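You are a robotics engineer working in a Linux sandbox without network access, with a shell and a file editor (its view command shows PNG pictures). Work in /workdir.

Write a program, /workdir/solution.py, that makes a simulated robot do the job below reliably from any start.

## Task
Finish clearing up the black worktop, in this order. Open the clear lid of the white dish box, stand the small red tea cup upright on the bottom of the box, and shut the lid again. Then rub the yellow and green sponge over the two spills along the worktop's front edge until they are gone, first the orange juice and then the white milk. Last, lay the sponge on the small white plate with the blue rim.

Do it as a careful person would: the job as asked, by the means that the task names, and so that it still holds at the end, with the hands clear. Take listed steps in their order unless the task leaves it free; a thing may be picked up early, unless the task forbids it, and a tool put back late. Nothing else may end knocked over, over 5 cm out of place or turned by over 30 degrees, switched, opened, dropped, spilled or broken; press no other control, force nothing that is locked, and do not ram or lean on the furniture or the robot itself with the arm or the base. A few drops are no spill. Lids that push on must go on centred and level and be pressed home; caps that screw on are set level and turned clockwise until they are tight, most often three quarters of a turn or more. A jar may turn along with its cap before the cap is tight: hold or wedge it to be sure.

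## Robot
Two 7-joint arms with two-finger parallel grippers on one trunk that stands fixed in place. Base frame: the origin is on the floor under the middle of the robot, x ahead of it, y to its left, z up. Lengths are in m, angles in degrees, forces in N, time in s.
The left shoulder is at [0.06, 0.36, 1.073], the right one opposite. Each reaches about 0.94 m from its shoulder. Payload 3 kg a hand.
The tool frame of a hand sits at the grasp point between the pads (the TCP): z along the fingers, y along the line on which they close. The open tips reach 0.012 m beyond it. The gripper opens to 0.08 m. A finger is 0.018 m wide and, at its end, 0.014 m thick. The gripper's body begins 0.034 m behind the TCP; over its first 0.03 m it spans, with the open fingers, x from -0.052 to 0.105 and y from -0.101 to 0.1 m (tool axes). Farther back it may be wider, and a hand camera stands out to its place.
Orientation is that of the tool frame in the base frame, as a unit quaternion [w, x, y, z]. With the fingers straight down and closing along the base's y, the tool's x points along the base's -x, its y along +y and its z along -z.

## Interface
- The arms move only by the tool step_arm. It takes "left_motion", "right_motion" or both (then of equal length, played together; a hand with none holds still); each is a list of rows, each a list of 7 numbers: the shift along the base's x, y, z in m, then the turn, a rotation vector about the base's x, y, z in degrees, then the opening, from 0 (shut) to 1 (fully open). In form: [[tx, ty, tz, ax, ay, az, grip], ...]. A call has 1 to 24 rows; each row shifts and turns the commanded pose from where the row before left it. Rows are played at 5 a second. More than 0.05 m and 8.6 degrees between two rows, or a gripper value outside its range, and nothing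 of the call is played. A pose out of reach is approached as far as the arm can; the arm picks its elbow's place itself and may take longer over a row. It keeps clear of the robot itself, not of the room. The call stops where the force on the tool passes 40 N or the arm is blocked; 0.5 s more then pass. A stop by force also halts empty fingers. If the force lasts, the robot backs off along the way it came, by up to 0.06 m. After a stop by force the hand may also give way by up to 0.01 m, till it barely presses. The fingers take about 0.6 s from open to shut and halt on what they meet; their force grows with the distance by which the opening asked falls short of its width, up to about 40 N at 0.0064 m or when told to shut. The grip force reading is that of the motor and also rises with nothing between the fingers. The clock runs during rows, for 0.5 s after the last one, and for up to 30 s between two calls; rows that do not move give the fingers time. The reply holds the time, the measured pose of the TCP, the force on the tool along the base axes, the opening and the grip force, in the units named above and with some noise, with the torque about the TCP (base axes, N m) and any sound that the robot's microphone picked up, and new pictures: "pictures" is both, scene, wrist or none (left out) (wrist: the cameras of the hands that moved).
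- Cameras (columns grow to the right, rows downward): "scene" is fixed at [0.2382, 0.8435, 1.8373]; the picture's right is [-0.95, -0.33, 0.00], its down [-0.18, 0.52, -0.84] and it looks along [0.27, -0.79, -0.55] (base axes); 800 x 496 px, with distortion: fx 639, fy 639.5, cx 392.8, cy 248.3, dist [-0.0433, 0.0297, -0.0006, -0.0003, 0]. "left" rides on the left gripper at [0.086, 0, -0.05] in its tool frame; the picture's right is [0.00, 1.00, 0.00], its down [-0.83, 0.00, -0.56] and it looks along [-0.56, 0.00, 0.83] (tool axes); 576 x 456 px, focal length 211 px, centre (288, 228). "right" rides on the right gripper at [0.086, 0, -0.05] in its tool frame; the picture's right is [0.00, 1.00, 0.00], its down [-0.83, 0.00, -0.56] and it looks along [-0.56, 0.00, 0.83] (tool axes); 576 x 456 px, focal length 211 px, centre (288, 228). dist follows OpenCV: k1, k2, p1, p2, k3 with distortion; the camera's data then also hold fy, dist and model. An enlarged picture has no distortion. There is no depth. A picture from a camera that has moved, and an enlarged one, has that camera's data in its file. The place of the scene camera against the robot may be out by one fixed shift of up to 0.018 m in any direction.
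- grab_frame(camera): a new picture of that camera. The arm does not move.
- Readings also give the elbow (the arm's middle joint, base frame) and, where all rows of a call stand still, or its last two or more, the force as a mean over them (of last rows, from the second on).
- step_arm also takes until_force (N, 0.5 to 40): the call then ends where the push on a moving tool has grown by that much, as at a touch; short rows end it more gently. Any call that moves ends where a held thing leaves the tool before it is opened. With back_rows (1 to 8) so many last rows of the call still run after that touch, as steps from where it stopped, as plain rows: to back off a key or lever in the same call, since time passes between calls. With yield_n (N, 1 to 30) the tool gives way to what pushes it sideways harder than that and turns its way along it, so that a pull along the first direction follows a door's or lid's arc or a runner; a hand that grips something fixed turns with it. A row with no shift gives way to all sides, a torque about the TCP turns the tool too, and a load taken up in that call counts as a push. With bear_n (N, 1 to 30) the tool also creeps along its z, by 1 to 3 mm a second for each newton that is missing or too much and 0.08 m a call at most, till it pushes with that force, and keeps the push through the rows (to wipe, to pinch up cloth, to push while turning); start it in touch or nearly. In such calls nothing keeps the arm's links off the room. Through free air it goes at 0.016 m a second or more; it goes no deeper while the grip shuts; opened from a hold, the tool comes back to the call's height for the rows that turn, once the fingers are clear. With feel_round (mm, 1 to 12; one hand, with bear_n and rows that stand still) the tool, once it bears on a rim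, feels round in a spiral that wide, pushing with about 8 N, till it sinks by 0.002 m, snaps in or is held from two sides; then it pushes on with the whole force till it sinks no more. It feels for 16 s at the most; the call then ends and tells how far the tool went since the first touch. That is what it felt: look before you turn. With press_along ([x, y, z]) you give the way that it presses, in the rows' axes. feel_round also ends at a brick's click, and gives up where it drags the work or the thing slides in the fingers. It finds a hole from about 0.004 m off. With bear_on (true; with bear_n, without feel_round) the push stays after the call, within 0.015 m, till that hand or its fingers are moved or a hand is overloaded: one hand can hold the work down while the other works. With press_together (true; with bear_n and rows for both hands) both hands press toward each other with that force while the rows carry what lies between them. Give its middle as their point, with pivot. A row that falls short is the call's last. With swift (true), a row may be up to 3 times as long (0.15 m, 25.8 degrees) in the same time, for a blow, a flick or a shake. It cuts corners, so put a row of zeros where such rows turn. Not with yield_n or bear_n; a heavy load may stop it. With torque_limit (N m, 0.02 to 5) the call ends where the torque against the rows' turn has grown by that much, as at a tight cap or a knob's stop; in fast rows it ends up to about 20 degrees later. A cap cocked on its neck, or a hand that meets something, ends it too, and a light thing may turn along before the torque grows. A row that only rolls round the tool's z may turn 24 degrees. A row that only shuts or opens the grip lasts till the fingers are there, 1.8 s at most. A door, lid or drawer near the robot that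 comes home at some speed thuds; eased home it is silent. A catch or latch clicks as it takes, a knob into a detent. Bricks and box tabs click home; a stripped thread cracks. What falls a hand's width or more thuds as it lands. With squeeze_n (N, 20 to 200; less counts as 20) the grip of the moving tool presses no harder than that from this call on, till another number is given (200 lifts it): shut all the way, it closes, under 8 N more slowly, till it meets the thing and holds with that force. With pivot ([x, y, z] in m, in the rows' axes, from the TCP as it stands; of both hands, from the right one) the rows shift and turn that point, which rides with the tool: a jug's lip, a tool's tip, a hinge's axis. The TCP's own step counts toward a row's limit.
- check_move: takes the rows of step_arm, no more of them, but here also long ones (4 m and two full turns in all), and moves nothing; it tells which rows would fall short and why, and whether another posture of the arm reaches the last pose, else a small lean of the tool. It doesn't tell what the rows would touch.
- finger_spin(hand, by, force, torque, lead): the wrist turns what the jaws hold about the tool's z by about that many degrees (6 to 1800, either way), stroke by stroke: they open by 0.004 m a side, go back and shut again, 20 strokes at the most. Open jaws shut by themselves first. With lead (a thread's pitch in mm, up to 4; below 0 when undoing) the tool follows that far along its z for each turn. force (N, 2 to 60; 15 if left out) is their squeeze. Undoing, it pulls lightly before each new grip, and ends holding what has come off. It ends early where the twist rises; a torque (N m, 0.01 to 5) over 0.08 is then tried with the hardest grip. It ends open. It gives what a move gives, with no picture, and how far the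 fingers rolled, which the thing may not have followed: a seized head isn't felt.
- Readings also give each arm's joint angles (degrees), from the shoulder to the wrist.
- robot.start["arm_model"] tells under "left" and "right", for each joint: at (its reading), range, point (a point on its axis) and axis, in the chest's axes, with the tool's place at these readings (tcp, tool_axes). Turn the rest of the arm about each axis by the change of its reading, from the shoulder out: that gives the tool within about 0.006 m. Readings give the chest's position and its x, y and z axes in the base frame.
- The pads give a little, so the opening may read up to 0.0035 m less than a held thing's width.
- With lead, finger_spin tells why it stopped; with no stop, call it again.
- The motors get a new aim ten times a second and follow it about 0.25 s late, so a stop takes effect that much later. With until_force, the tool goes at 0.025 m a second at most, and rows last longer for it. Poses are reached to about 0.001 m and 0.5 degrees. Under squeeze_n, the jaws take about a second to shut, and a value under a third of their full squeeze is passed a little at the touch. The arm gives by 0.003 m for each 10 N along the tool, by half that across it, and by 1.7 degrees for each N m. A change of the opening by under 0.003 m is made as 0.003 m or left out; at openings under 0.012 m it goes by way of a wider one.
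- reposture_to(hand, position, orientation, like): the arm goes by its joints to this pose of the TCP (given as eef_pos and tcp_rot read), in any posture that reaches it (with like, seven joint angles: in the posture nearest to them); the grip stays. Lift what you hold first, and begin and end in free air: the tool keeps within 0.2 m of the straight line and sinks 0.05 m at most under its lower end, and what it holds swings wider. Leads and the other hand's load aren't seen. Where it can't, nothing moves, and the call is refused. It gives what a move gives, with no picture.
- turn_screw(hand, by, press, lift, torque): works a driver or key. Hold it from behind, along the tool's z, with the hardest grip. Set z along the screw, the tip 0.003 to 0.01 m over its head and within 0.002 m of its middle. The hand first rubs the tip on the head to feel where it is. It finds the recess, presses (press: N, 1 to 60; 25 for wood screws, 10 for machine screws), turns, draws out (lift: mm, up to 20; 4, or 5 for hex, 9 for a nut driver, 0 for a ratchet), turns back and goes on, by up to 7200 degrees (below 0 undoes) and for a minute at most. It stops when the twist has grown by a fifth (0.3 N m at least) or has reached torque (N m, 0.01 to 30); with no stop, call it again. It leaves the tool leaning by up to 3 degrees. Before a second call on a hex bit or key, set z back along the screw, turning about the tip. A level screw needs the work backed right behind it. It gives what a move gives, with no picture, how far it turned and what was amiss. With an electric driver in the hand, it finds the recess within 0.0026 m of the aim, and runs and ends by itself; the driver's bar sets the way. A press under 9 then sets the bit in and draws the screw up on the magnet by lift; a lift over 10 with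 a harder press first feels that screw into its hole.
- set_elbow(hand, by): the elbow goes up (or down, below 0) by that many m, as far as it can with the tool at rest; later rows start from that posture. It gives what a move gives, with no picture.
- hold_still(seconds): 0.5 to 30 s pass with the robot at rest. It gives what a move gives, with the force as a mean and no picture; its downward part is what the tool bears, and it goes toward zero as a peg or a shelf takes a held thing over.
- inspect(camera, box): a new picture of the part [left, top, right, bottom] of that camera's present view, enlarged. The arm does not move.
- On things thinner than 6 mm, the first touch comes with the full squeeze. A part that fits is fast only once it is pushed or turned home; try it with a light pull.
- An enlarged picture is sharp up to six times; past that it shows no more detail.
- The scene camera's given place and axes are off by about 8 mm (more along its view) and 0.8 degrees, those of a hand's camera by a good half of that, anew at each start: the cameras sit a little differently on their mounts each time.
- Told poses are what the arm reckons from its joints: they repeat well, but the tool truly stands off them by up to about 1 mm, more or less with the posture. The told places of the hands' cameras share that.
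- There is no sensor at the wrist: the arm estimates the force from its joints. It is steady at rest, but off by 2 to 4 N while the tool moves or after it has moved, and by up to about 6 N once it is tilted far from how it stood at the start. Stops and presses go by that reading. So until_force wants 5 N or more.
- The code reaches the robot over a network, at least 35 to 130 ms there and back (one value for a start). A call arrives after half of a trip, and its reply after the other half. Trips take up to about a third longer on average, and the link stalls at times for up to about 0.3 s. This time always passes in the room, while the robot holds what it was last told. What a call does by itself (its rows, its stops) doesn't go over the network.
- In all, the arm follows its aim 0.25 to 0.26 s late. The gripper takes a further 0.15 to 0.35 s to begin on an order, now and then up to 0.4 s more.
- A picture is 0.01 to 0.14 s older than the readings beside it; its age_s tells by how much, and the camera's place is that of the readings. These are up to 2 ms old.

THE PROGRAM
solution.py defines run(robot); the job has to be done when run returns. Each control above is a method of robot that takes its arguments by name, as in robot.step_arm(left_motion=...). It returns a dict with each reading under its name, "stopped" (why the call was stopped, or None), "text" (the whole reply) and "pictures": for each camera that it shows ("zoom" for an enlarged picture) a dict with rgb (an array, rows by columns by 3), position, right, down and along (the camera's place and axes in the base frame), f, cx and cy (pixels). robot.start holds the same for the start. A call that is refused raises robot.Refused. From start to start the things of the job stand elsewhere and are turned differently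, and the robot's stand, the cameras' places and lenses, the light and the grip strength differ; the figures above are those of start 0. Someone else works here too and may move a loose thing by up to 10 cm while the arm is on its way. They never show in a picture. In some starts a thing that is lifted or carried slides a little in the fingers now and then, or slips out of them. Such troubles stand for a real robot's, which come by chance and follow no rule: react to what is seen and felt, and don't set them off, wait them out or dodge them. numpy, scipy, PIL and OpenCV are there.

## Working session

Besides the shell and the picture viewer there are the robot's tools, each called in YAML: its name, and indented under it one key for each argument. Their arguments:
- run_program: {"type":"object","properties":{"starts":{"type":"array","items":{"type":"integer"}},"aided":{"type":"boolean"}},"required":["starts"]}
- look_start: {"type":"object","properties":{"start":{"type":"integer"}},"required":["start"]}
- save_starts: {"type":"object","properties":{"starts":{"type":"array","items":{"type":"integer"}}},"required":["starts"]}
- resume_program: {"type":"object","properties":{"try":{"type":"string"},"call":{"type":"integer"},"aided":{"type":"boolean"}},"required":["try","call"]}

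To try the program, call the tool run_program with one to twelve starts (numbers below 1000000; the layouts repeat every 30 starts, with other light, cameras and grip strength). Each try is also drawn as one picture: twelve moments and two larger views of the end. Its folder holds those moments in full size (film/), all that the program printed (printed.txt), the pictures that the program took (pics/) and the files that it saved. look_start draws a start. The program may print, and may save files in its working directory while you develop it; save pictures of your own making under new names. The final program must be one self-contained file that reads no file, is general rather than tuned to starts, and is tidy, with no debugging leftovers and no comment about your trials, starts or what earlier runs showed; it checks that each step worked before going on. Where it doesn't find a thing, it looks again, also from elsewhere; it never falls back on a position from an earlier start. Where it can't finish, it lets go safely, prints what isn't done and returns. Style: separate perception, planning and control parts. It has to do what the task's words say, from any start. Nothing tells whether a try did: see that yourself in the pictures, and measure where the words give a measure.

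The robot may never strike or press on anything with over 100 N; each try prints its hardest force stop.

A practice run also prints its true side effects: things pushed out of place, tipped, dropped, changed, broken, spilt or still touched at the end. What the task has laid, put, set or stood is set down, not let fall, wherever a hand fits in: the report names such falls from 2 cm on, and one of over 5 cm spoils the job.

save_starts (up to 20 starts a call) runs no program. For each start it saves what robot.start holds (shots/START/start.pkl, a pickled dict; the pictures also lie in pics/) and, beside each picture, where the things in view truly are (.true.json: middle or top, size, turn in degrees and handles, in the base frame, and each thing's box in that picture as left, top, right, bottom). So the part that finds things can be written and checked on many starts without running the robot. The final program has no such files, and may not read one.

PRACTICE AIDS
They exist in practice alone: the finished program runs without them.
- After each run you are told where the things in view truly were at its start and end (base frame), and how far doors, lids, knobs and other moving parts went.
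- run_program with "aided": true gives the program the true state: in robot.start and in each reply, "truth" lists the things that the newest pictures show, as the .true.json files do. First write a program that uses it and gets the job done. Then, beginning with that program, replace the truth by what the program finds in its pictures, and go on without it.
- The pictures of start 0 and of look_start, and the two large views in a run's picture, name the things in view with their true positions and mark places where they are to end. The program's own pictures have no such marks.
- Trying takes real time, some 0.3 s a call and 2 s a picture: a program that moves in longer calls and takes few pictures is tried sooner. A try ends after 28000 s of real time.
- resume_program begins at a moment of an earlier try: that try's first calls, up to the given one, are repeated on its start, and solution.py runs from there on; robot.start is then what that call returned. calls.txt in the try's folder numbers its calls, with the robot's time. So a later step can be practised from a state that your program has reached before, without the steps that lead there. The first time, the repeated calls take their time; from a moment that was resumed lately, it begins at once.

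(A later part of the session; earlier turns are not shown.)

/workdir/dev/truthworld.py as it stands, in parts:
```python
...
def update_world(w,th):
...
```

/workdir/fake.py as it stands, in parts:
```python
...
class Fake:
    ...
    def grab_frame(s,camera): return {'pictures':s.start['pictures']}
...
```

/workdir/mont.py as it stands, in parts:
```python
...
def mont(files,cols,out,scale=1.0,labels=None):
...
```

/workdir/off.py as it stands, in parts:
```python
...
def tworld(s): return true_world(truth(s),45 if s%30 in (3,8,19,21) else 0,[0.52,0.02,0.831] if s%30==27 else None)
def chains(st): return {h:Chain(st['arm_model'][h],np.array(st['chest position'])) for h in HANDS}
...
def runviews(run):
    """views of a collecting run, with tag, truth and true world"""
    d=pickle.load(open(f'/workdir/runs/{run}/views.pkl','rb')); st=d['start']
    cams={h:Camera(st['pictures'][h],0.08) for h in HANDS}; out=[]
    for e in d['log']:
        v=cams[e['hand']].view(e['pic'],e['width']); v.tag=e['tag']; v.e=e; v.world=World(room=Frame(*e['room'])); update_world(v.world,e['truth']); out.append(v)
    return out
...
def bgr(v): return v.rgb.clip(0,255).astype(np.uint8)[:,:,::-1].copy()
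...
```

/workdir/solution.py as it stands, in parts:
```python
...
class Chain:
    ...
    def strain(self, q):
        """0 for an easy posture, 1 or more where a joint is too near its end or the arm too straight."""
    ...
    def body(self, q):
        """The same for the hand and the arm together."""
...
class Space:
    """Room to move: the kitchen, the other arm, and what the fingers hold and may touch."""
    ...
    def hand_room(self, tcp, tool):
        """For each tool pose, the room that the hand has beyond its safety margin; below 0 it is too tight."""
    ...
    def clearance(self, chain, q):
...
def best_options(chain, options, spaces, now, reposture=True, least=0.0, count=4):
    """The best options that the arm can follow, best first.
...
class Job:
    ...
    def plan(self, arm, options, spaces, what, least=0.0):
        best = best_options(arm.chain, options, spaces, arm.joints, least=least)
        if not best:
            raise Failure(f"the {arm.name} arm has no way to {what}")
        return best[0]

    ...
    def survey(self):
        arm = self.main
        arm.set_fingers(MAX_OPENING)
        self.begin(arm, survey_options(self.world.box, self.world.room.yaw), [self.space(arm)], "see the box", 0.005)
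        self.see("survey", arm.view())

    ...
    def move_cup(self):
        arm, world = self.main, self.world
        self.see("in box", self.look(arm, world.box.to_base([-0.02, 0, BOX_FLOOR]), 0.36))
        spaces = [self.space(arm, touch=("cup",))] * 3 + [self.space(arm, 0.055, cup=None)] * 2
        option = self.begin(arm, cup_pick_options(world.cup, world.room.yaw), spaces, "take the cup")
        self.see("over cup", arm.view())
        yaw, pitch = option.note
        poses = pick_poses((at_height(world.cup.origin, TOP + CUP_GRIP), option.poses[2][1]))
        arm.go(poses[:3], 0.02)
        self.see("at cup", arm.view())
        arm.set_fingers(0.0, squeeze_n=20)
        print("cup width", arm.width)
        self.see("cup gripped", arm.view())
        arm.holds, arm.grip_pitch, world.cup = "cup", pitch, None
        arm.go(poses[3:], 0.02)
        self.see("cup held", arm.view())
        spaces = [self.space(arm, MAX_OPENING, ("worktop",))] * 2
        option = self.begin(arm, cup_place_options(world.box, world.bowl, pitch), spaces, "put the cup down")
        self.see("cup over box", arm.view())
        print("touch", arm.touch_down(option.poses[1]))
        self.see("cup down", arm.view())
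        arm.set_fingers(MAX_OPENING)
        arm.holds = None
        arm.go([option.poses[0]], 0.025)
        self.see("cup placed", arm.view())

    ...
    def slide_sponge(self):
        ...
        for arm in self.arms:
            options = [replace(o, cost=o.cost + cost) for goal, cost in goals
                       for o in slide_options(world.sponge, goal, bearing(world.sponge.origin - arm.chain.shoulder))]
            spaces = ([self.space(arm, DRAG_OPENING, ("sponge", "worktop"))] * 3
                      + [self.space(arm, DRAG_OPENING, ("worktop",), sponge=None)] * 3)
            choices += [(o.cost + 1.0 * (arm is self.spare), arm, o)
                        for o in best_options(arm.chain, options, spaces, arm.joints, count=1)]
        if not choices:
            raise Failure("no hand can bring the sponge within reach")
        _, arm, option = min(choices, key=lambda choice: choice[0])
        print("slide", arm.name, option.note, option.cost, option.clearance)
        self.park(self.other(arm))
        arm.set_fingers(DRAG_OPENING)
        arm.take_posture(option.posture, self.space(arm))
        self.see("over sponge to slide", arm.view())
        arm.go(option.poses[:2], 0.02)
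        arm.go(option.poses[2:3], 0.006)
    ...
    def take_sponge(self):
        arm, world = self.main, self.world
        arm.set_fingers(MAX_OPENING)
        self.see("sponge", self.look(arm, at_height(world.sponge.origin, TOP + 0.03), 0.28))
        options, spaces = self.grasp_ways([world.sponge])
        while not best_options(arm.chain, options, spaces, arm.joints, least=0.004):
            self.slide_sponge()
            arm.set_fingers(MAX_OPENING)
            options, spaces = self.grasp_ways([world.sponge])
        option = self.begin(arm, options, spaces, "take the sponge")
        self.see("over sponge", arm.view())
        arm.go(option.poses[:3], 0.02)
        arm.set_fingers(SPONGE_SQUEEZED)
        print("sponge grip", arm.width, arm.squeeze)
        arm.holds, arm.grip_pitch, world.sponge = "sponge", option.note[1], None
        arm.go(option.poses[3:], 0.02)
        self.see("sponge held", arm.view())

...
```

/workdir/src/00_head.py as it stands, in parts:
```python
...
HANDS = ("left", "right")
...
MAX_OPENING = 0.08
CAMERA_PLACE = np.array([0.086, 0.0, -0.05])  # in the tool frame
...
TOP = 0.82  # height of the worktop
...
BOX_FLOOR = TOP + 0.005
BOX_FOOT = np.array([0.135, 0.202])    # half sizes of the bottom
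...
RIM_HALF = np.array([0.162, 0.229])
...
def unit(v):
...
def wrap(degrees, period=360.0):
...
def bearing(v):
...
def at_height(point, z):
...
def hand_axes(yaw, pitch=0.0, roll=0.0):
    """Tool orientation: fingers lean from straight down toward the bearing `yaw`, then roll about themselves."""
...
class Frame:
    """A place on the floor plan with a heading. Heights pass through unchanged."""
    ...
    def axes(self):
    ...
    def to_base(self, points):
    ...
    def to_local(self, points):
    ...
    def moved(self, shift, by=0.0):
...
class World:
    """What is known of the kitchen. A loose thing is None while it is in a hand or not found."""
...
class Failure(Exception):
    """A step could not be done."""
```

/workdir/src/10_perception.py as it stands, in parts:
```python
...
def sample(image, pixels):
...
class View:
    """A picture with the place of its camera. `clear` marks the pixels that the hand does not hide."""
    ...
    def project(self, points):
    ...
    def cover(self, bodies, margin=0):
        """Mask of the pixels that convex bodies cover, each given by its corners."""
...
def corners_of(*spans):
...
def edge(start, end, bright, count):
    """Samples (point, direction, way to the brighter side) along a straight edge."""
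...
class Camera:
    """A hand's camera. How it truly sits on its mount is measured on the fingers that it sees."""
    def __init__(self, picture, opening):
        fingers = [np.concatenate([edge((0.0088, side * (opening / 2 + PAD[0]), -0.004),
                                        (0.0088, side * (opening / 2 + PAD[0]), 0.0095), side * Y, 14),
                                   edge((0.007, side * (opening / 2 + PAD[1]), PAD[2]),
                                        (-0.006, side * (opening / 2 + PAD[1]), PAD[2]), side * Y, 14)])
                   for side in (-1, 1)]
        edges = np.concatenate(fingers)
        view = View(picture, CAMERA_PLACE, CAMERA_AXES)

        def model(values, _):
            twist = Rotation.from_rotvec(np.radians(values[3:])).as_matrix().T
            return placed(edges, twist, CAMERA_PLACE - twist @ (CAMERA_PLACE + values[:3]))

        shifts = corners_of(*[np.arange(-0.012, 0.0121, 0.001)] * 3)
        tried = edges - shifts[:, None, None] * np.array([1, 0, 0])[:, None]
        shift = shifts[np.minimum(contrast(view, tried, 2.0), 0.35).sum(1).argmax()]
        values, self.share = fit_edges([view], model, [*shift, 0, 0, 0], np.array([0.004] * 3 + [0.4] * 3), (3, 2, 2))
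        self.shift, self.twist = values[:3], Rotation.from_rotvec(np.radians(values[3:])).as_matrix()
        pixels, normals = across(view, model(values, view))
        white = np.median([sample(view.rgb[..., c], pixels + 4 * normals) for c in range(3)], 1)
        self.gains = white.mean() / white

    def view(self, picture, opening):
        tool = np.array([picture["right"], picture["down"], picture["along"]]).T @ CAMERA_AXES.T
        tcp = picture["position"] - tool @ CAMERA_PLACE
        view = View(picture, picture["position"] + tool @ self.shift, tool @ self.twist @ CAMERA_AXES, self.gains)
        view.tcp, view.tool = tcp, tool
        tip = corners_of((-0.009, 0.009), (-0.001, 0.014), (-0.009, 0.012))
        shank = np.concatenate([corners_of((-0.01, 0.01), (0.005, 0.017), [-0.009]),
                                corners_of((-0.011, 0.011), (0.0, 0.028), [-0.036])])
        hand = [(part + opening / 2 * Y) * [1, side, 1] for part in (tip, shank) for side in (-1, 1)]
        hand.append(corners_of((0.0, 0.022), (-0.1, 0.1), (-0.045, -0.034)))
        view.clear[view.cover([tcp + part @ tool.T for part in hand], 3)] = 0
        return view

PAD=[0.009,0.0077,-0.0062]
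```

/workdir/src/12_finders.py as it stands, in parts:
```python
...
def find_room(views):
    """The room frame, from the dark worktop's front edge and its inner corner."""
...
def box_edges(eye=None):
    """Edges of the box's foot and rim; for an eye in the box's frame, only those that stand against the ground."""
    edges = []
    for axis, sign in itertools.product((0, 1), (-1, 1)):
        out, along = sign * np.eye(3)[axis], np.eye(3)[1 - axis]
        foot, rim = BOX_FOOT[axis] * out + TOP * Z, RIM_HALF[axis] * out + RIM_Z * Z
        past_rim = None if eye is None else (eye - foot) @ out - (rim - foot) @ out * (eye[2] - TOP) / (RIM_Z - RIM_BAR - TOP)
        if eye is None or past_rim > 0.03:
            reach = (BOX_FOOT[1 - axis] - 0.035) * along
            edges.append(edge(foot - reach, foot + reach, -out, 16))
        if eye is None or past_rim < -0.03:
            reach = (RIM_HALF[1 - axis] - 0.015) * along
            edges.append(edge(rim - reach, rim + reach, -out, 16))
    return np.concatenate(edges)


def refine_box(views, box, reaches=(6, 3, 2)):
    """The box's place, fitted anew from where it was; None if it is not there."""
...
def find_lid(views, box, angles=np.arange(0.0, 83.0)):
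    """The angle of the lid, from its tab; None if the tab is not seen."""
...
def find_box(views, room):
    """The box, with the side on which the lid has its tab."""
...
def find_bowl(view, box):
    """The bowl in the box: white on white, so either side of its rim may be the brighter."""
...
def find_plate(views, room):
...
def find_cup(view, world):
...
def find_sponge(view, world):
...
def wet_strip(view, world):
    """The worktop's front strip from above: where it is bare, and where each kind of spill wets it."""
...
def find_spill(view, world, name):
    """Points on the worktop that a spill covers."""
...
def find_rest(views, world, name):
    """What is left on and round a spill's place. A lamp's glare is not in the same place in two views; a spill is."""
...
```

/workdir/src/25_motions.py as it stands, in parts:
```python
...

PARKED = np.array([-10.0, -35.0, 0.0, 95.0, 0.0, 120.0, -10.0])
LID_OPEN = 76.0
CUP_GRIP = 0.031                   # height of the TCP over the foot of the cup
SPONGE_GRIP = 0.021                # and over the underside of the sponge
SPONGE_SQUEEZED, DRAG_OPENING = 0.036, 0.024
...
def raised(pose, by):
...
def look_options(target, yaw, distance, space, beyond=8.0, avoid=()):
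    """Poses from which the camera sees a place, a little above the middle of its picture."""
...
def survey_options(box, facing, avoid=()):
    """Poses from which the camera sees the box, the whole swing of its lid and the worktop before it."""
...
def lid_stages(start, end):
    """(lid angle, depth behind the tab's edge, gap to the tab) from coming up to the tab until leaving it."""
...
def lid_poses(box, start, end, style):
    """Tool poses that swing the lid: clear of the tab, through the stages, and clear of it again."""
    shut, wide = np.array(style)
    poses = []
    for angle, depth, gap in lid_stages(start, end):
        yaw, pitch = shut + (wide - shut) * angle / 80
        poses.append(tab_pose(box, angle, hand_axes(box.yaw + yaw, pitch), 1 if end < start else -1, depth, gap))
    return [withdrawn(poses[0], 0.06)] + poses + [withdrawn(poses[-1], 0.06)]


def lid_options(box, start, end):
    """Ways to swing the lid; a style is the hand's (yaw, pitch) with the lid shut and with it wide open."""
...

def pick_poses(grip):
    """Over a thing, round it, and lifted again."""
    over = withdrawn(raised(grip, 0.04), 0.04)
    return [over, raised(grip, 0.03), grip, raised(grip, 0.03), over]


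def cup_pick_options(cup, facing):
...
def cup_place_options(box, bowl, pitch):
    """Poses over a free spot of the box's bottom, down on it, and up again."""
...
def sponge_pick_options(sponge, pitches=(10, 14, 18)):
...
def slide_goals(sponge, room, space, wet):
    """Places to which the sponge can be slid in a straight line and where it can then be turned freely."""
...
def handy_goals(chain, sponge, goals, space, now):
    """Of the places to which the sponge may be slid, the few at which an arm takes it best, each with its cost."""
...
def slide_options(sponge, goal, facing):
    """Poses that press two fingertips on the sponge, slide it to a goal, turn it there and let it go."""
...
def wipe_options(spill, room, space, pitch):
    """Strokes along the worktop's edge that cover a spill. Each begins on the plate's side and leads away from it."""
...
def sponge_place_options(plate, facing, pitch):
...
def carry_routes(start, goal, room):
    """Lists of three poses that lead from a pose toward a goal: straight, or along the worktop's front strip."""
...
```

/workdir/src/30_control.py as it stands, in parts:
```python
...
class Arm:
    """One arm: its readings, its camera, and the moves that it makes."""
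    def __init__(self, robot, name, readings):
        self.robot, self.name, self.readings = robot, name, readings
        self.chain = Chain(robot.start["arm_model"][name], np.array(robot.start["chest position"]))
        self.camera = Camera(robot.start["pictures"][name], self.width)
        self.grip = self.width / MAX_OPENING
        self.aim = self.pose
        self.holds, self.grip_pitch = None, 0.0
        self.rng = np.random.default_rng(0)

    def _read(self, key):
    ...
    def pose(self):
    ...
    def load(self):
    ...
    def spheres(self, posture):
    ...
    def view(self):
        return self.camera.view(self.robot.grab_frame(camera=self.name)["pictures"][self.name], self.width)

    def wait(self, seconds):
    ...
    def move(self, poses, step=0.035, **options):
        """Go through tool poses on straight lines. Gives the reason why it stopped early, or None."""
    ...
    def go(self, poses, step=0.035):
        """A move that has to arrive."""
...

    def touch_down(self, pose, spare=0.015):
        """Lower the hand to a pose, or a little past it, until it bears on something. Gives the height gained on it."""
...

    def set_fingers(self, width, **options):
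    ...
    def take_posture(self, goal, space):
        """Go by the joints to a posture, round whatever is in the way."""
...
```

View /workdir/v/a.png

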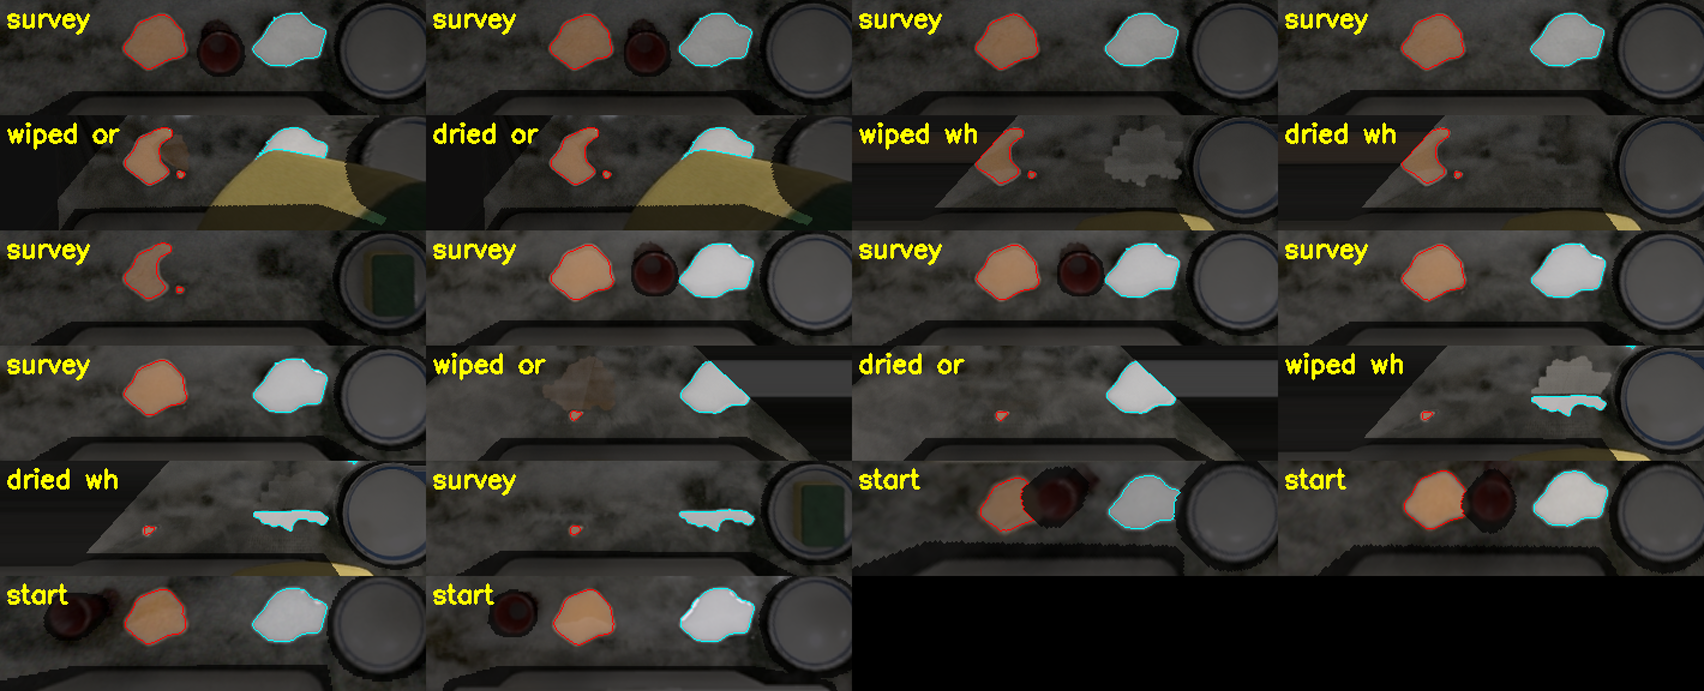

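```bash
cd /workdir && python3 - <<'E'
p='/workdir/src/10_perception.py'; s=open(p).read()
s=s.replace("\nPAD=[0.009,0.0077,-0.0062]","").rstrip()+"\n"
a=s.index('        fingers = [np.concatenate'); b=s.index('        view = View(picture, CAMERA_PLACE')
s=s[:a]+'''        edges = []
        for side in (-1, 1):  # where the dark pad meets the white finger: along its front, and across its back end
            front, back = side * (opening / 2 + 0.009), side * (opening / 2 + 0.0077)
            edges += [edge((0.0088, front, -0.004), (0.0088, front, 0.0095), side * Y, 14),
                      edge((0.007, back, -0.0062), (-0.006, back, -0.0062), side * Y, 14)]
        edges = np.concatenate(edges)
'''+s[b:]
s=s.replace('''    def view(self, picture, opening):
''','''    def view(self, picture, opening, load=()):
        """The view that a picture gives. `load` holds the corners of a held thing in the tool frame."""
''')
s=s.replace('''        view.clear[view.cover([tcp + part @ tool.T for part in hand], 3)] = 0
''','''        view.clear[view.cover([tcp + part @ tool.T for part in hand + [load] if len(part)], 3)] = 0
''')
open(p,'w').write(s)

p='/workdir/src/25_motions.py'; s=open(p).read()
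s=s.replace("PARKED = np.array([-10.0, -35.0, 0.0, 95.0, 0.0, 120.0, -10.0])","RESTS = np.array([[-45.0, -50.0, 0.0, 135.0, 0.0, 90.0, -45.0], [-10.0, -35.0, 0.0, 95.0, 0.0, 120.0, -10.0]])")
s+='''

def retreat_options(pose, room):
    """Short straight ways out of a tight place."""
    ways = [Z, -pose[1][:, 2], -room.axes[:, 0], Z - room.axes[:, 0], Z - pose[1][:, 2]]
    return [[(pose[0] + unit(way) * length, pose[1]) for length in (0.015, 0.03, 0.05, 0.07)] for way in ways]
'''
open(p,'w').write(s)

p='/workdir/src/30_control.py'; s=open(p).read()
s=s.replace('''        self.holds, self.grip_pitch = None, 0.0
''','''        self.holds, self.grip_pitch = None, 0.0
        self.rest = self.joints
''')
s=s.replace('''        return self.camera.view(self.robot.grab_frame(camera=self.name)["pictures"][self.name], self.width)
''','''        picture = self.robot.grab_frame(camera=self.name)["pictures"][self.name]
        return self.camera.view(picture, self.width, sponge_shape(self.grip_pitch) if self.holds == "sponge" else ())

    def grips(self):
        """Whether there is something between the fingers."""
        return self.width > self.grip * MAX_OPENING + 0.0005 and self.squeeze > 3 and self.width > 0.02
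''')
s=s.replace('''    def touch_down(self''','''    def feel_way(self, pose):
        """A slow move that ends if the hand meets anything."""
        stopped = self.move([pose], 0.005, until_force=10)
        if stopped:
            raise Failure(f"the {self.name} hand met something: {stopped}")

    def touch_down(self''')
open(p,'w').write(s)

p='/workdir/src/25_motions.py'; s=open(p).read()
s=s.replace('''def pick_poses(grip):''','''def sponge_shape(pitch):
    """Corners, in the tool frame, of a block that encloses the held sponge."""
    return corners_of((-0.05, 0.05), (-0.035, 0.035), np.array([-0.003, 0.034]) - SPONGE_GRIP) @ hand_axes(0, pitch)


def shifted(poses, shift):
    return [(place + shift, axes) for place, axes in poses]


def pick_poses(grip):''')
open(p,'w').write(s)
E
cat > src/40_job.py <<'E'


class Mover:
    """Brings the hands to where a step begins, and out of trouble. One arm works while the other one rests."""

    def __init__(self, arms, world):
        self.arms, self.world = arms, world
        for arm in arms:
            room = Space(world, self.other(arm).spheres(RESTS[0])).clearance(arm.chain, RESTS)
            arm.rest = RESTS[room.clip(max=0.06).argmax()]

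    def other(self, arm):
        return self.arms[self.arms[0] is arm]

    def space(self, arm, opening=None, touch=(), **changes):
        other = self.other(arm)
        return Space(replace(self.world, **changes), other.spheres(other.rest),
                     arm.width if opening is None else opening, touch, arm.load)

    def park(self, arm):
        if np.abs(arm.joints - arm.rest).max() > 5:
            other = self.other(arm)
            arm.take_posture(arm.rest, Space(self.world, other.spheres(other.joints), arm.width, load=arm.load))

    def begin(self, arm, options, spaces, what, least=0.0):
        """Choose among the ways to do a step, and bring the hand to the first pose of the chosen one."""
        self.park(self.other(arm))
        free = self.space(arm)
        best = best_options(arm.chain, options, spaces, arm.joints, least=least)
        if arm.holds:  # a load stays low and level if the arm can carry it there without a change of posture
            routed = [replace(o, poses=route + o.poses, cost=o.cost + 0.1 * i)
                      for o in sorted(options, key=lambda o: o.cost)[:60]
                      for i, route in enumerate(carry_routes(arm.aim, o.poses[0], self.world.room))]
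            level = best_options(arm.chain, routed, [free] * 3 + spaces, arm.joints, reposture=False, least=least)
            if level and (not best or level[0].cost < best[0].cost + 3):
                arm.go(level[0].poses[:4])
                arm.aim = arm.pose
                return replace(level[0], poses=level[0].poses[3:])
        if not best:
            raise NoWay(f"the {arm.name} arm has no way to {what}")
        return self.enter(arm, best[0])

    def enter(self, arm, option):
        self.park(self.other(arm))
        arm.take_posture(option.posture, self.space(arm))
        arm.go(option.poses[:1])
        arm.aim = arm.pose
        return option

    def look(self, arm, target, distance, avoid=()):
        """A view of a place, taken from none of the camera places in `avoid`."""
        space = self.space(arm)
        options = look_options(target, self.world.room.yaw, distance, space, 26.0 if arm.holds else 8.0, avoid)
        self.begin(arm, options, [space], "look", 0.005)
        return arm.view()

    def retreat(self, arm):
        """Draw a hand out of a tight place by the straight way that has most room."""
        space = self.space(arm)

        def room(poses):
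            return space.hand_room(*map(np.array, zip(*poses)))

        arm.aim = arm.pose
        if room([arm.pose])[0] < 0.015:
            way = max(retreat_options(arm.pose, self.world.room), key=lambda poses: room(poses).clip(max=0.03).sum())
            arm.move(way[-1:], 0.005, until_force=20)


# ======================================================================================
# The job
# ======================================================================================

def first_sight(robot, arms):
    """The kitchen as the hands' cameras show it from where they start, or from a little elsewhere."""
    views = [arm.camera.view(robot.start["pictures"][arm.name], arm.width) for arm in arms]
    for shift in (-0.08 * X, -0.05 * Z, None):
        room = find_room(views)
        box = room and find_box(views, room)
        if box:
            world = World(room, box, find_lid(views, box) or 0.0, plate=find_plate(views, room))
            for name, find in (("cup", find_cup), ("sponge", find_sponge)):
                seen = [sighting for view in views if (sighting := find(view, world))]
                setattr(world, name, min(seen, key=lambda s: s.error).place if seen else None)
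            return world
        if shift is not None:
            for arm in arms:
                arm.move(shifted([arm.aim], shift))
            views = [arm.view() for arm in arms]
    raise Failure("the worktop and the dish box were not found")


class Job:
    def __init__(self, robot):
        readings = dict(robot.start)
        self.arms = [Arm(robot, name, readings) for name in HANDS]
        self.world = first_sight(robot, self.arms)
        self.mover = Mover(self.arms, self.world)
        front = self.world.box.origin - RIM_HALF[0] * self.world.room.axes[:, 0]
        self.arm = min(self.arms, key=lambda arm: np.linalg.norm(arm.chain.shoulder - front))
        self.survey_bias = np.zeros(3)  # what a close look at the box adds to a look from afar
        self.cup_stance = "upright"

    # ---- trying again

    def persist(self, step, *args, tries=6):
        """Do a step; where it goes wrong, get the hands clear and begin it anew."""
        for left in reversed(range(tries)):
            try:
                return step(*args)
            except Failure as failure:
                self.note(failure)
                self.recover()
                if not left:
                    raise

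    def note(self, failure):
        pass

    def recover(self):
        for arm in self.arms:
            if arm.holds:
                arm.wait(1.5)
                if not arm.grips():
                    setattr(self.world, arm.holds, Frame(*arm.pose[0][:2]))
                    arm.holds = None
            self.mover.retreat(arm)

    def check_hold(self):
        if not self.arm.grips():
            raise Failure(f"the {self.arm.holds} is not in the hand")

    # ---- looking

    def survey(self):
        """See where the box is and how far its lid is open."""
        arm, world, eyes = self.arm, self.world, []
        if not arm.holds:
            arm.set_fingers(MAX_OPENING)
        for _ in range(3):
            self.mover.begin(arm, survey_options(world.box, world.room.yaw, eyes), [self.mover.space(arm)],
                             "see the box", 0.005)
            view = arm.view()
            eyes.append(view.place)
            for locate in (lambda: refine_box([view], world.box), lambda: find_box([view], world.room)):
                box = locate()
                lid = box and find_lid([view], box)
                if lid is not None:
                    world.box, world.lid = box.moved(self.survey_bias), lid
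                    return view
        raise Failure("the box and its lid were not made out")

    def seek(self, what, find, near, distance=0.24):
        """Look for a thing where it was last seen, then from elsewhere and all over the worktop."""
        world, eyes = self.world, []
        places = [(near.origin, distance), (near.origin, 0.36)] if near else []
        places += [(world.room.to_base([x, y, 0]), 0.36) for x, y in ((0.07, 0.3), (0.3, 0.55), (0.1, 0.7), (0.1, 0.0))]
        for place, distance in places + [(world.box.origin, 0.36)]:
            try:
                view = self.mover.look(self.arm, at_height(place, TOP + 0.02), distance, eyes)
            except NoWay:
                continue
            eyes.append(view.place)
            found = find(view)
            if found:
                return found
        raise Failure(f"the {what} was not found")

    def confirm(self, arm, name, tolerance):
        """Look at the cup or the sponge again from close by. Gives its shift; more than a little ends the step."""
        world, view = self.world, arm.view()
        was, seen = getattr(world, name), {"cup": find_cup, "sponge": find_sponge}[name](view, world)
        if not seen:
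            raise Failure(f"the {name} is no longer where it was")
        turned = wrap(seen.place.yaw - was.yaw, 180) if name == "sponge" else 0.0
        now = Frame(seen.place.x, seen.place.y, was.yaw + turned)
        setattr(world, name, now)
        if now.distance(was) > tolerance or abs(turned) > 8:
            raise Failure(f"the {name} has moved")
        return now.origin - was.origin

    # ---- the lid

    def swing_lid(self, end):
        """Lift the lid by its tab, or press it down by its tab, with the shut fingertips."""
        arm, world, mover = self.arm, self.world, self.mover
        start = 0.0 if world.lid < LID_SHUT < end else world.lid
        arm.set_fingers(0.0)
        angles = [start] + [angle for angle, _, _ in lid_stages(start, end)] + [end]
        spaces = [mover.space(arm, touch=("lid", "rim"), lid=angle) for angle in angles]
        style = mover.begin(arm, lid_options(world.box, start, end), spaces, "swing the lid", -0.003).note
        view = arm.view()
        if start:
            start = find_lid([view], world.box, start + np.arange(-4.0, 4.1)) or start
        else:
            box = refine_box([view], world.box)
            if not box or box.distance(world.box) > 0.012:
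                raise Failure("the box has moved")
            ahead = box.axes[:, 0]
            shift = ahead * (ahead @ (box.origin - world.box.origin))
            world.box, self.survey_bias = world.box.moved(shift), self.survey_bias + shift
        poses = lid_poses(world.box, start, end, style)
        arm.go(poses[:2], 0.02)
        arm.go(poses[2:-3], 0.012)
        arm.go(poses[-3:-2], 0.005)
        world.lid = end
        arm.go(poses[-2:], 0.02)

    def open_lid(self):
        self.survey()
        if self.world.lid < LID_WIDE:
            self.swing_lid(LID_OPEN)
            self.survey()
        if self.world.lid < LID_WIDE:
            raise Failure("the lid did not stay open")

    def shut_lid(self):
        self.survey()
        if self.world.lid > LID_SHUT:
            self.swing_lid(0.0)
            self.survey()
        if self.world.lid > LID_SHUT:
            raise Failure("the lid did not shut")

    # ---- the cup

    def take_cup(self):
        arm, world, mover = self.arm, self.world, self.mover
        arm.set_fingers(MAX_OPENING)
        world.bowl = find_bowl(mover.look(arm, world.box.to_base([-0.02, 0, BOX_FLOOR]), 0.36), world.box)
        seen = self.seek("tea cup", lambda view: find_cup(view, world), world.cup)
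        world.cup = seen.place
        if seen.stance != "upright":
            raise Failure("the cup is " + seen.stance)
        spaces = [mover.space(arm, touch=("cup",))] * 3 + [mover.space(arm, 0.055, cup=None)] * 2
        option = mover.begin(arm, cup_pick_options(world.cup, world.room.yaw), spaces, "take the cup")
        poses = shifted(option.poses, self.confirm(arm, "cup", 0.01))
        arm.go(poses[1:2], 0.02)
        arm.feel_way(poses[2])
        self.confirm(arm, "cup", 0.008)
        arm.set_fingers(0.0, squeeze_n=20)
        if not 0.044 < arm.width < 0.062:
            arm.set_fingers(MAX_OPENING)
            raise Failure("the fingers missed the cup")
        arm.holds, arm.grip_pitch, world.cup = "cup", option.note[1], None
        arm.go(poses[3:], 0.02)

    def stow_cup(self):
        arm, world, mover = self.arm, self.world, self.mover
        if not arm.holds:
            self.take_cup()
        self.check_hold()
        spaces = [mover.space(arm, MAX_OPENING, ("worktop",))] * 2
        over, down = mover.begin(arm, cup_place_options(world.box, world.bowl, arm.grip_pitch), spaces,
                                 "put the cup down").poses
        self.check_hold()
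        arm.view()
        if abs(arm.touch_down(down)) > 0.012:
            arm.go([over], 0.02)
            raise Failure("the cup did not meet the bottom of the box")
        arm.set_fingers(MAX_OPENING)
        arm.holds, world.cup = None, Frame(*down[0][:2])
        arm.go([over], 0.025)
        seen = find_cup(arm.view(), world) or self.seek("tea cup", lambda view: find_cup(view, world), world.cup)
        world.cup = seen.place
        if seen.stance != "upright" or (np.abs(world.box.to_local(seen.place.origin)[:2]) > BOX_FOOT).any():
            raise Failure("the cup does not stand in the box")

    # ---- the sponge

    def slide_sponge(self):
        """Slide the sponge under two fingertips to where the hand has room to take it."""
        world, mover = self.world, self.mover
        bare = mover.space(self.arm, MAX_OPENING, ("worktop",), sponge=None)
        wet = np.concatenate([np.zeros((0, 3)), *world.spills.values()])
        goals = handy_goals(self.arm.chain, world.sponge, slide_goals(world.sponge, world.room, bare, wet), bare,
                            self.arm.joints)
        choices = []
        for arm in self.arms:
            facing = bearing(world.sponge.origin - arm.chain.shoulder)
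            options = [replace(o, cost=o.cost + cost + (arm is not self.arm))
                       for goal, cost in goals for o in slide_options(world.sponge, goal, facing)]
            spaces = ([mover.space(arm, DRAG_OPENING, ("sponge", "worktop"))] * 3
                      + [mover.space(arm, DRAG_OPENING, ("worktop",), sponge=None)] * 3)
            choices += [(arm, o) for o in best_options(arm.chain, options, spaces, arm.joints, count=1)]
        if not choices:
            raise NoWay("no hand can bring the sponge within reach")
        arm, option = min(choices, key=lambda choice: choice[1].cost)
        arm.set_fingers(DRAG_OPENING)
        mover.enter(arm, option)
        first = shifted(option.poses[:3], self.confirm(arm, "sponge", 0.01))
        arm.go(first[1:2], 0.02)
        arm.go(first[2:], 0.006)
        arm.go(option.poses[3:5], 0.015)
        world.sponge = option.note
        arm.go(option.poses[5:], 0.02)
        self.confirm(arm, "sponge", 0.03)
        arm.set_fingers(MAX_OPENING)

    def take_sponge(self):
        arm, world, mover = self.arm, self.world, self.mover
        arm.set_fingers(MAX_OPENING)
        world.sponge = self.seek("sponge", lambda view: find_sponge(view, world), world.sponge, 0.28).place
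        for slides in range(4):
            options = sponge_pick_options(world.sponge)
            spaces = [mover.space(arm, MAX_OPENING, ("sponge", "worktop"))] * 5
            if slides == 3 or best_options(arm.chain, options, spaces, arm.joints, least=0.004):
                break
            self.slide_sponge()
        option = mover.begin(arm, options, spaces, "take the sponge")
        poses = shifted(option.poses, self.confirm(arm, "sponge", 0.008))
        arm.go(poses[1:2], 0.02)
        arm.feel_way(poses[2])
        arm.set_fingers(SPONGE_SQUEEZED)
        if not arm.grips():
            arm.set_fingers(MAX_OPENING)
            raise Failure("the fingers missed the sponge")
        arm.holds, arm.grip_pitch, world.sponge = "sponge", option.note[1], None
        arm.go(poses[3:], 0.02)

    def hold_sponge(self):
        if not self.arm.holds:
            self.take_sponge()
        self.check_hold()

    def see_spills(self):
        world = self.world
        view = self.survey()
        world.plate = find_plate([view], world.room) or world.plate
        for name in SPILLS:
            found = find_spill(view, world, name)
            world.spills[name] = found if found is not None else self.seek(
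                name, lambda view: (spill := find_spill(view, world, name)) is not None and [spill], None)[0]

    def spill_left(self, name):
        """Points of a spill that are still wet, as seen from two places."""
        arm, world, views = self.arm, self.world, []
        for _ in range(2):
            views.append(self.mover.look(arm, world.spills[name].mean(0), 0.22, [view.place for view in views]))
            plate = find_plate(views[-1:], world.room)
            if plate and (not world.plate or plate.distance(world.plate) > 0.008):
                world.plate = plate
        return find_rest(views, world, name)

    def rub(self, name, wet):
        arm, world = self.arm, self.world
        space = self.mover.space(arm, touch=("worktop",))
        options = wipe_options(wet, world.room, space, arm.grip_pitch)
        poses = self.mover.begin(arm, options, [space] * 16, f"wipe up the {name}").poses
        height = arm.touch_down(poses[1])
        self.check_hold()
        arm.go([raised(pose, height) for pose in poses[2:-1]], 0.02)
        arm.go(poses[-1:], 0.02)
        arm.wait(DRYING_TIME)

    def wipe(self, name):
        self.hold_sponge()
        for rubs in range(5):
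            wet = self.spill_left(name)
            if len(wet) < 4:
                return
            if rubs < 4:
                self.rub(name, wet)
        raise Failure(f"some of the {name} is left")

    def lay_sponge(self):
        arm, world, mover = self.arm, self.world, self.mover
        self.hold_sponge()
        world.plate = self.seek("plate", lambda view: find_plate([view], world.room), world.plate, 0.22)
        spaces = [mover.space(arm, 0.075, ("plate", "worktop"))] * 3
        options = sponge_place_options(world.plate, world.room.yaw, arm.grip_pitch)
        poses = mover.begin(arm, options, spaces, "lay the sponge down").poses
        plate = find_plate([arm.view()], world.room) or world.plate
        if plate.distance(world.plate) > 0.01:
            world.plate = plate
            raise Failure("the plate has moved")
        arm.go(poses[1:2], 0.02)
        height = arm.touch_down(poses[2])
        arm.go([raised(poses[2], height + 0.003)], 0.005)
        arm.set_fingers(0.075)
        arm.holds, world.sponge = None, Frame(*poses[2][0][:2], bearing(poses[2][1][:, 0]))
        arm.go(poses[1::-1], 0.02)
        view = self.survey()
        plate, seen = find_plate([view], world.room), find_sponge(view, world)
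        world.plate, world.sponge = plate or world.plate, seen and seen.place
        if not seen or seen.place.distance(world.plate) > 0.035:
            raise Failure("the sponge does not lie on the plate")

    def steps(self):
        return [("open the lid", self.open_lid), ("stand the cup in the box", self.stow_cup),
                ("shut the lid", self.shut_lid), ("find the spills", self.see_spills),
                *[(f"wipe up the {name}", lambda name=name: self.wipe(name)) for name in SPILLS],
                ("lay the sponge on the plate", self.lay_sponge)]
E
python3 - <<'E'
p='/workdir/src/00_head.py'; s=open(p).read()
s=s.rstrip()+'''


class NoWay(Failure):
    """The arm cannot get to where a step has to be done."""
'''
open(p,'w').write(s)
p='/workdir/src/25_motions.py'; s=open(p).read()
s=s.replace("LID_OPEN = 76.0\n","LID_OPEN, LID_WIDE, LID_SHUT = 76.0, 68.0, 3.0  # the aim; and from where on it counts as open, and as shut\nDRYING_TIME = 15.0                 # for the thin film that the sponge leaves\n")
open(p,'w').write(s)
E
cat > dev/spy.py <<'E'
import pickle, time as _time, traceback, sys as _sys
np.set_printoptions(precision=4,suppress=True,linewidth=200,legacy='1.25')
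_log=open('log.txt','w')
def _L(*a): print(*a,file=_log,flush=True)
class Spy:
    def __init__(s,robot):
        s._r=robot; s.start=robot.start; s.Refused=robot.Refused; s.th={t['name']:t for t in robot.start.get('truth',[])}; s.time=0; s.n=0
    def __getattr__(s,n):
        def call(**k):
            r=getattr(s._r,n)(**k); s.n+=1
            if 'time' in r: s.time=r['time']
            if r.get('stopped') and 'as much as was asked' not in r['stopped']: print(s.time,'STOP',n,r['stopped'][:110])
            h='left' if 'left_motion' in k or k.get('hand')=='left' else 'right'
            if 'time' in r and n!='grab_frame': _L(s.n,s.time,n,h,{a:b for a,b in k.items() if a in('until_force','squeeze_n')},r.get(h+'_eef_pos'),'F',r.get(h+'_force'),'w',r.get(h+'_gripper_width'),r.get(h+'_gripper_force'),'q',r.get(h+'_joint angles'),r.get('stopped') or '',{a:b for a,b in r.items() if 'sound' in a and b})
            if 'truth' in r and r.get('pictures'): s.th.update({t['name']:t for t in r['truth']})
            if r.get('pictures'): s.pic=r['pictures']
            return r
        return call
_views=[]
def _wrap_view():
    old=Arm.view
    def view(arm):
        v=old(arm); f=_sys._getframe(1); tag=f.f_code.co_name+'<'+f.f_back.f_code.co_name
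        _L('   view',len(_views),tag)
        _views.append(dict(tag=tag,hand=arm.name,pic=arm.robot.pic[arm.name],width=arm.width,holds=arm.holds,pitch=arm.grip_pitch,truth=dict(arm.robot.th),world=_job and {k:(x and (x.x,x.y,x.yaw) if isinstance(x,Frame) else x) for k,x in vars(_job.world).items()}))
        return v
    Arm.view=view
_wrap_view(); _job=None
def _trace(name):
    old=globals()[name]
    def f(*a,**k):
        r=old(*a,**k); _L('      ',name,len(r) if isinstance(r,np.ndarray) else r); return r
    globals()[name]=f
for _n in ('find_cup','find_sponge','find_plate','find_lid','refine_box','find_bowl','find_rest','find_spill','find_room'): _trace(_n)
def _note(s,f): print(s.arm.robot.time,'retry:',str(f)[:120]); _L('RETRY',f)
Job.note=_note
def run(robot):
    global _job
    robot=Spy(robot)
    try:
        _job=job=Job(robot)
        for what,step in job.steps()[globals().get('SKIP',0):]:
            _L('STEP',what); job.persist(step)
        print('done, cpu',round(_time.process_time()))
    except Failure as e: print('FAILED',what,e)
    finally: pickle.dump(dict(start={k:v for k,v in robot.start.items()},log=_views),open('views.pkl','wb'))
E
cat > mkc.sh <<'E'
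#!/bin/bash
cd /workdir; cat src/*.py "$@" > solution.py; python3 -m py_compile solution.py
E
./mkc.sh dev/spy.py && python3 -c "
from off import *
for n in (0,3,13):
    st=start(n); w=tworld(n); ch=chains(st)
    for h,o in (HANDS,HANDS[::-1]):
        c,r=ch[o].body(RESTS[0]); print(n,h,Space(w,(c[0],r)).clearance(ch[h],RESTS),ch[h].pose(RESTS[0])[0],ch[h].strain(RESTS))
"
```

```text
0 left [0.067 0.079] [0.266 0.566 1.256] [0. 0.]
0 right [0.067 0.079] [ 0.267 -0.567  1.256] [0. 0.]
3 left [-0.009 -0.01 ] [0.267 0.566 1.256] [0. 0.]
3 right [0.067 0.079] [ 0.267 -0.567  1.256] [0. 0.]
13 left [0.067 0.066] [0.267 0.566 1.256] [0. 0.]
13 right [0.067 0.079] [ 0.267 -0.567  1.256] [0. 0.]
```

```bash
cd /workdir && sed -i 's/^RESTS = .*/RESTS = np.array([[-45.0, -50.0, 0.0, 135.0, 0.0, 90.0, -45.0], [10.0, -65.0, 0.0, 140.0, 0.0, 100.0, 10.0]])/' src/25_motions.py && ./mkc.sh dev/spy.py && python3 -c "
from off import *
for n in (3,13):
    st=start(n); w=tworld(n); ch=chains(st)
    for h,o in (HANDS,HANDS[::-1]):
        c,r=ch[o].body(RESTS[0]); print(n,h,Space(w,(c[0],r)).clearance(ch[h],RESTS),ch[h].pose(RESTS[1])[0],ch[h].strain(RESTS))
"
```

```text
3 left [-0.009  0.104] [0.261 0.325 1.262] [0. 0.]
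3 right [0.067 0.104] [ 0.261 -0.325  1.262] [0. 0.]
13 left [0.067 0.104] [0.261 0.325 1.262] [0. 0.]
13 right [0.067 0.104] [ 0.261 -0.325  1.262] [0. 0.]
```

run_program:
  starts: [17,13,3]
  aided: true

```text
start 17: the program ran to its end; ended at 314 s after 171 calls; force stops 0; side effects: none; picture: runs/021_start17/film.png
truly, at the start (base frame, m): dish box lid middle [0.787, -0.335, 1.081], turned to -0.0 degrees (shut 0.0, open 80.0); tea cup middle [0.549, -0.29, 0.842], turned -90.0 degrees; dish box top [0.79, -0.335, 0.825], turned -90.0 degrees; sponge middle [0.865, -0.026, 0.836]; plate middle [0.57, -0.03, 0.831], turned -90.0 degrees; cooker hood fan switch middle [0.602, 0.145, 1.559], slid to -0.0 (shut 0.0, open 0.014); cooker hood light switch middle [0.602, 0.185, 1.559], slid to -0.0 (shut 0.0, open 0.014)
truly, at the end (base frame, m): dish box lid middle [0.787, -0.335, 1.081], turned to -0.0 degrees (shut 0.0, open 80.0); tea cup middle [0.811, -0.296, 0.847], turned -165.0 degrees; dish box top [0.79, -0.335, 0.825], turned -90.0 degrees; sponge middle [0.569, -0.03, 0.844]; plate middle [0.57, -0.03, 0.831], turned -90.0 degrees
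truly, parts that move: dish box lid turns from 0 (shut) to 80 (open) degrees: -0 at the start, -0 to 76.8 on the way, -0 at the end; cooker hood fan switch slides from 0 (shut) to 14 (open) mm: -0 at the start, -0 to -0 on the way, -0 at the end; cooker hood light switch slides from 0 (shut) to 14 (open) mm: -0 at the start, -0 to -0 on the way, -0 at the end; dish cupboard door turns from 0 (shut) to 88 (open) degrees: 0 at the start, 0 to 0 on the way, 0 at the end; bowl cupboard door turns from 0 (shut) to 92 (open) degrees: 0 at the start, 0 to 0 on the way, 0 at the end; gas hob right knob turns from 0 (shut) to 160 (open) degrees: 0 at the start, 0 to 0 on the way, 0 at the end; cooker hood grease filter turns from 0 (shut) to 80 (open) degrees: 0 at the start, 0 to 0 on the way, 0 at the end
done, cpu 27

start 13: the program ran to its end; ended at 293 s after 160 calls; force stops 0; side effects: none; picture: runs/021_start13/film.png
truly, at the start (base frame, m): dish box lid middle [0.637, -0.285, 1.081], turned to -0.0 degrees (shut 0.0, open 80.0); tea cup middle [0.414, -0.251, 0.842], turned 98.0 degrees; dish box top [0.64, -0.285, 0.825], turned -90.0 degrees; sponge middle [0.599, 0.04, 0.836]; plate middle [0.42, 0.02, 0.831], turned -90.0 degrees
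truly, at the end (base frame, m): dish box lid middle [0.637, -0.285, 1.081], turned to -0.0 degrees (shut 0.0, open 80.0); tea cup middle [0.68, -0.205, 0.847], turned 143.0 degrees; dish box top [0.64, -0.285, 0.825], turned -90.0 degrees; sponge middle [0.42, 0.019, 0.844]; plate middle [0.42, 0.02, 0.831], turned -90.0 degrees
truly, parts that move: dish box lid turns from 0 (shut) to 80 (open) degrees: -0 at the start, -0 to 76.6 on the way, -0 at the end; dish cupboard door turns from 0 (shut) to 88 (open) degrees: 0 at the start, 0 to 0 on the way, 0 at the end; bowl cupboard door turns from 0 (shut) to 92 (open) degrees: 0 at the start, 0 to 0 on the way, 0 at the end; gas hob right knob turns from 0 (shut) to 160 (open) degrees: 0 at the start, 0 to 0 on the way, 0 at the end; sauce cupboard door turns from 0 (shut) to 92 (open) degrees: 0 at the start, 0 to 0 on the way, 0 at the end
179.8 STOP step_arm stopped in row 2 (right hand): the arm was blocked (arm near the robot's body); the commanded pose is now the 
179.8 retry: the right hand did not arrive: stopped in row 2 (right hand): the arm was blocked (arm near the robot's body); the comma
done, cpu 24

start 3: the program ran to its end; ended at 1054 s after 394 calls; force stops 0; side effects: none; picture: runs/021_start3/film.png
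truly, at the start (base frame, m): dish box lid middle [0.758, 0.355, 1.081], turned to -0.0 degrees (shut 0.0, open 80.0); tea cup middle [0.561, 0.197, 0.842], turned -138.0 degrees; dish box top [0.76, 0.357, 0.825], turned -45.0 degrees; sponge middle [0.547, 0.579, 0.836]; plate middle [0.389, 0.417, 0.831], turned -45.0 degrees; cooker hood fan switch middle [0.288, 0.564, 1.559], slid to -0.0 (shut 0.0, open 0.014); cooker hood light switch middle [0.26, 0.592, 1.559], slid to -0.0 (shut 0.0, open 0.014)
truly, at the end (base frame, m): dish box lid middle [0.759, 0.355, 1.081], turned to -0.0 degrees (shut 0.0, open 80.0); tea cup middle [0.746, 0.403, 0.847], turned 165.0 degrees; dish box top [0.761, 0.357, 0.825], turned -45.0 degrees; sponge middle [0.394, 0.429, 0.847]; plate middle [0.388, 0.418, 0.831], turned -45.0 degrees; sink tap spout middle [0.556, -0.869, 1.097], turned to 0.0 degrees (shut -5.0, open 90.0)
truly, parts that move: dish box lid turns from 0 (shut) to 80 (open) degrees: -0 at the start, -0 to 76.6 on the way, -0 at the end; cooker hood fan switch slides from 0 (shut) to 14 (open) mm: -0 at the start, -0 to -0 on the way, -0 at the end; cooker hood light switch slides from 0 (shut) to 14 (open) mm: -0 at the start, -0 to -0 on the way, -0 at the end; sink tap spout turns from -5 (shut) to 90 (open) degrees: 0 at the start, 0 to 0 on the way, 0 at the end; dish cupboard door turns from 0 (shut) to 88 (open) degrees: 0 at the start, 0 to 0 on the way, 0 at the end; bowl cupboard door turns from 0 (shut) to 92 (open) degrees: 0 at the start, 0 to 0 on the way, 0 at the end; gas hob right knob turns from 0 (shut) to 160 (open) degrees: 0 at the start, 0 to 0 on the way, 0 at the end
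364.7 retry: some of the white milk is left
537.8 retry: some of the white milk is left
706.4 retry: some of the white milk is left
866.8 retry: some of the white milk is left
1028.1 retry: some of the white milk is left
done, cpu 76
```

```bash
cd /workdir && cat >> off.py <<'E'
def spyviews(run):
    d=pickle.load(open(glob.glob(f'/workdir/runs/{run}*/views.pkl')[0],'rb')); st=d['start']
    cams={h:Camera(st['pictures'][h],0.08) for h in HANDS}; out=[]
    for e in d['log']:
        v=cams[e['hand']].view(e['pic'],e['width'],sponge_shape(e['pitch']) if e['holds']=='sponge' else ()); v.tag=e['tag']; v.e=e
        v.world=e['world'] and World(**{k:Frame(*x) if isinstance(x,tuple) else x for k,x in e['world'].items()}); out.append(v)
    return out
def stripim(v,w):
    bare,wet=wet_strip(v,w); px=v.project(w.room.to_base(STRIP)); rgb=np.stack([sample(v.rgb[...,c],px) for c in (2,1,0)],-1)
    im=(255*(rgb/255).clip(0,1)**0.7).astype(np.uint8); im[~bare]//=3
    for n,c in zip(SPILLS,((0,0,255),(255,255,0))): cv2.drawContours(im,cv2.findContours(wet[n].astype(np.uint8),cv2.RETR_LIST,cv2.CHAIN_APPROX_NONE)[0],-1,c,1)
    return im
E
grep -n "find_rest" runs/021_start3/log.txt | awk '{print $3}' | tr '\n' ' '; grep -B6 -A1 "RETRY" runs/021_start13/log.txt | cut -c1-230
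python3 -c "
from off import *
V=[v for v in spyviews('021_start3') if v.tag=='look<spill_left']
mont([stripim(v,v.world) for v in V[4:12]]+[cv2.resize(bgr(v),(355,281)) for v in V[6:10]],4,'v/a.png',1.2)
"
```

```text
1661 0 2117 154 181 177 162 172 156 174 159 33 179 166 180 172 165 53 186 168 168 183 59 165 160 172 175 0        find_plate None
       find_rest 1830
107 175.8 step_arm right {} [0.3969, -0.2918, 0.9017] F [-1.7, 0.4, -1.6] w 0.0381 7.5 q [54.7, -27.1, -57.2, 169.1, -64.4, 24.7, 57.0]  {}
108 177.0 step_arm right {} [0.3971, -0.2919, 0.8563] F [-0.9, 1.7, -2.3] w 0.0381 7.5 q [58.3, -7.2, -61.5, 167.2, -68.9, 6.0, 64.4]  {}
109 178.8 step_arm right {'until_force': 5} [0.3971, -0.2915, 0.8401] F [-0.6, 1.9, 0.1] w 0.0381 7.9 q [58.4, 1.6, -61.0, 165.8, -70.7, -1.9, 68.6] stopped in row 6 (right hand): the force on the tool changed by as much as was as
110 179.8 step_arm right {} [0.3973, -0.2993, 0.8405] F [-0.7, 1.4, -1.9] w 0.0381 7.7 q [57.0, 1.4, -61.3, 166.0, -71.0, -2.2, 67.1] stopped in row 2 (right hand): the arm was blocked (arm near the robot's body); the commanded po
RETRY the right hand did not arrive: stopped in row 2 (right hand): the arm was blocked (arm near the robot's body); the commanded pose is now the measured one
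111 181.9 hold_still right {} [0.3973, -0.299, 0.8404] F [-0.7, -0.1, -1.3] w 0.0381 7.1 q [57.1, 1.4, -61.3, 166.0, -71.2, -2.1, 67.3]  {}
```

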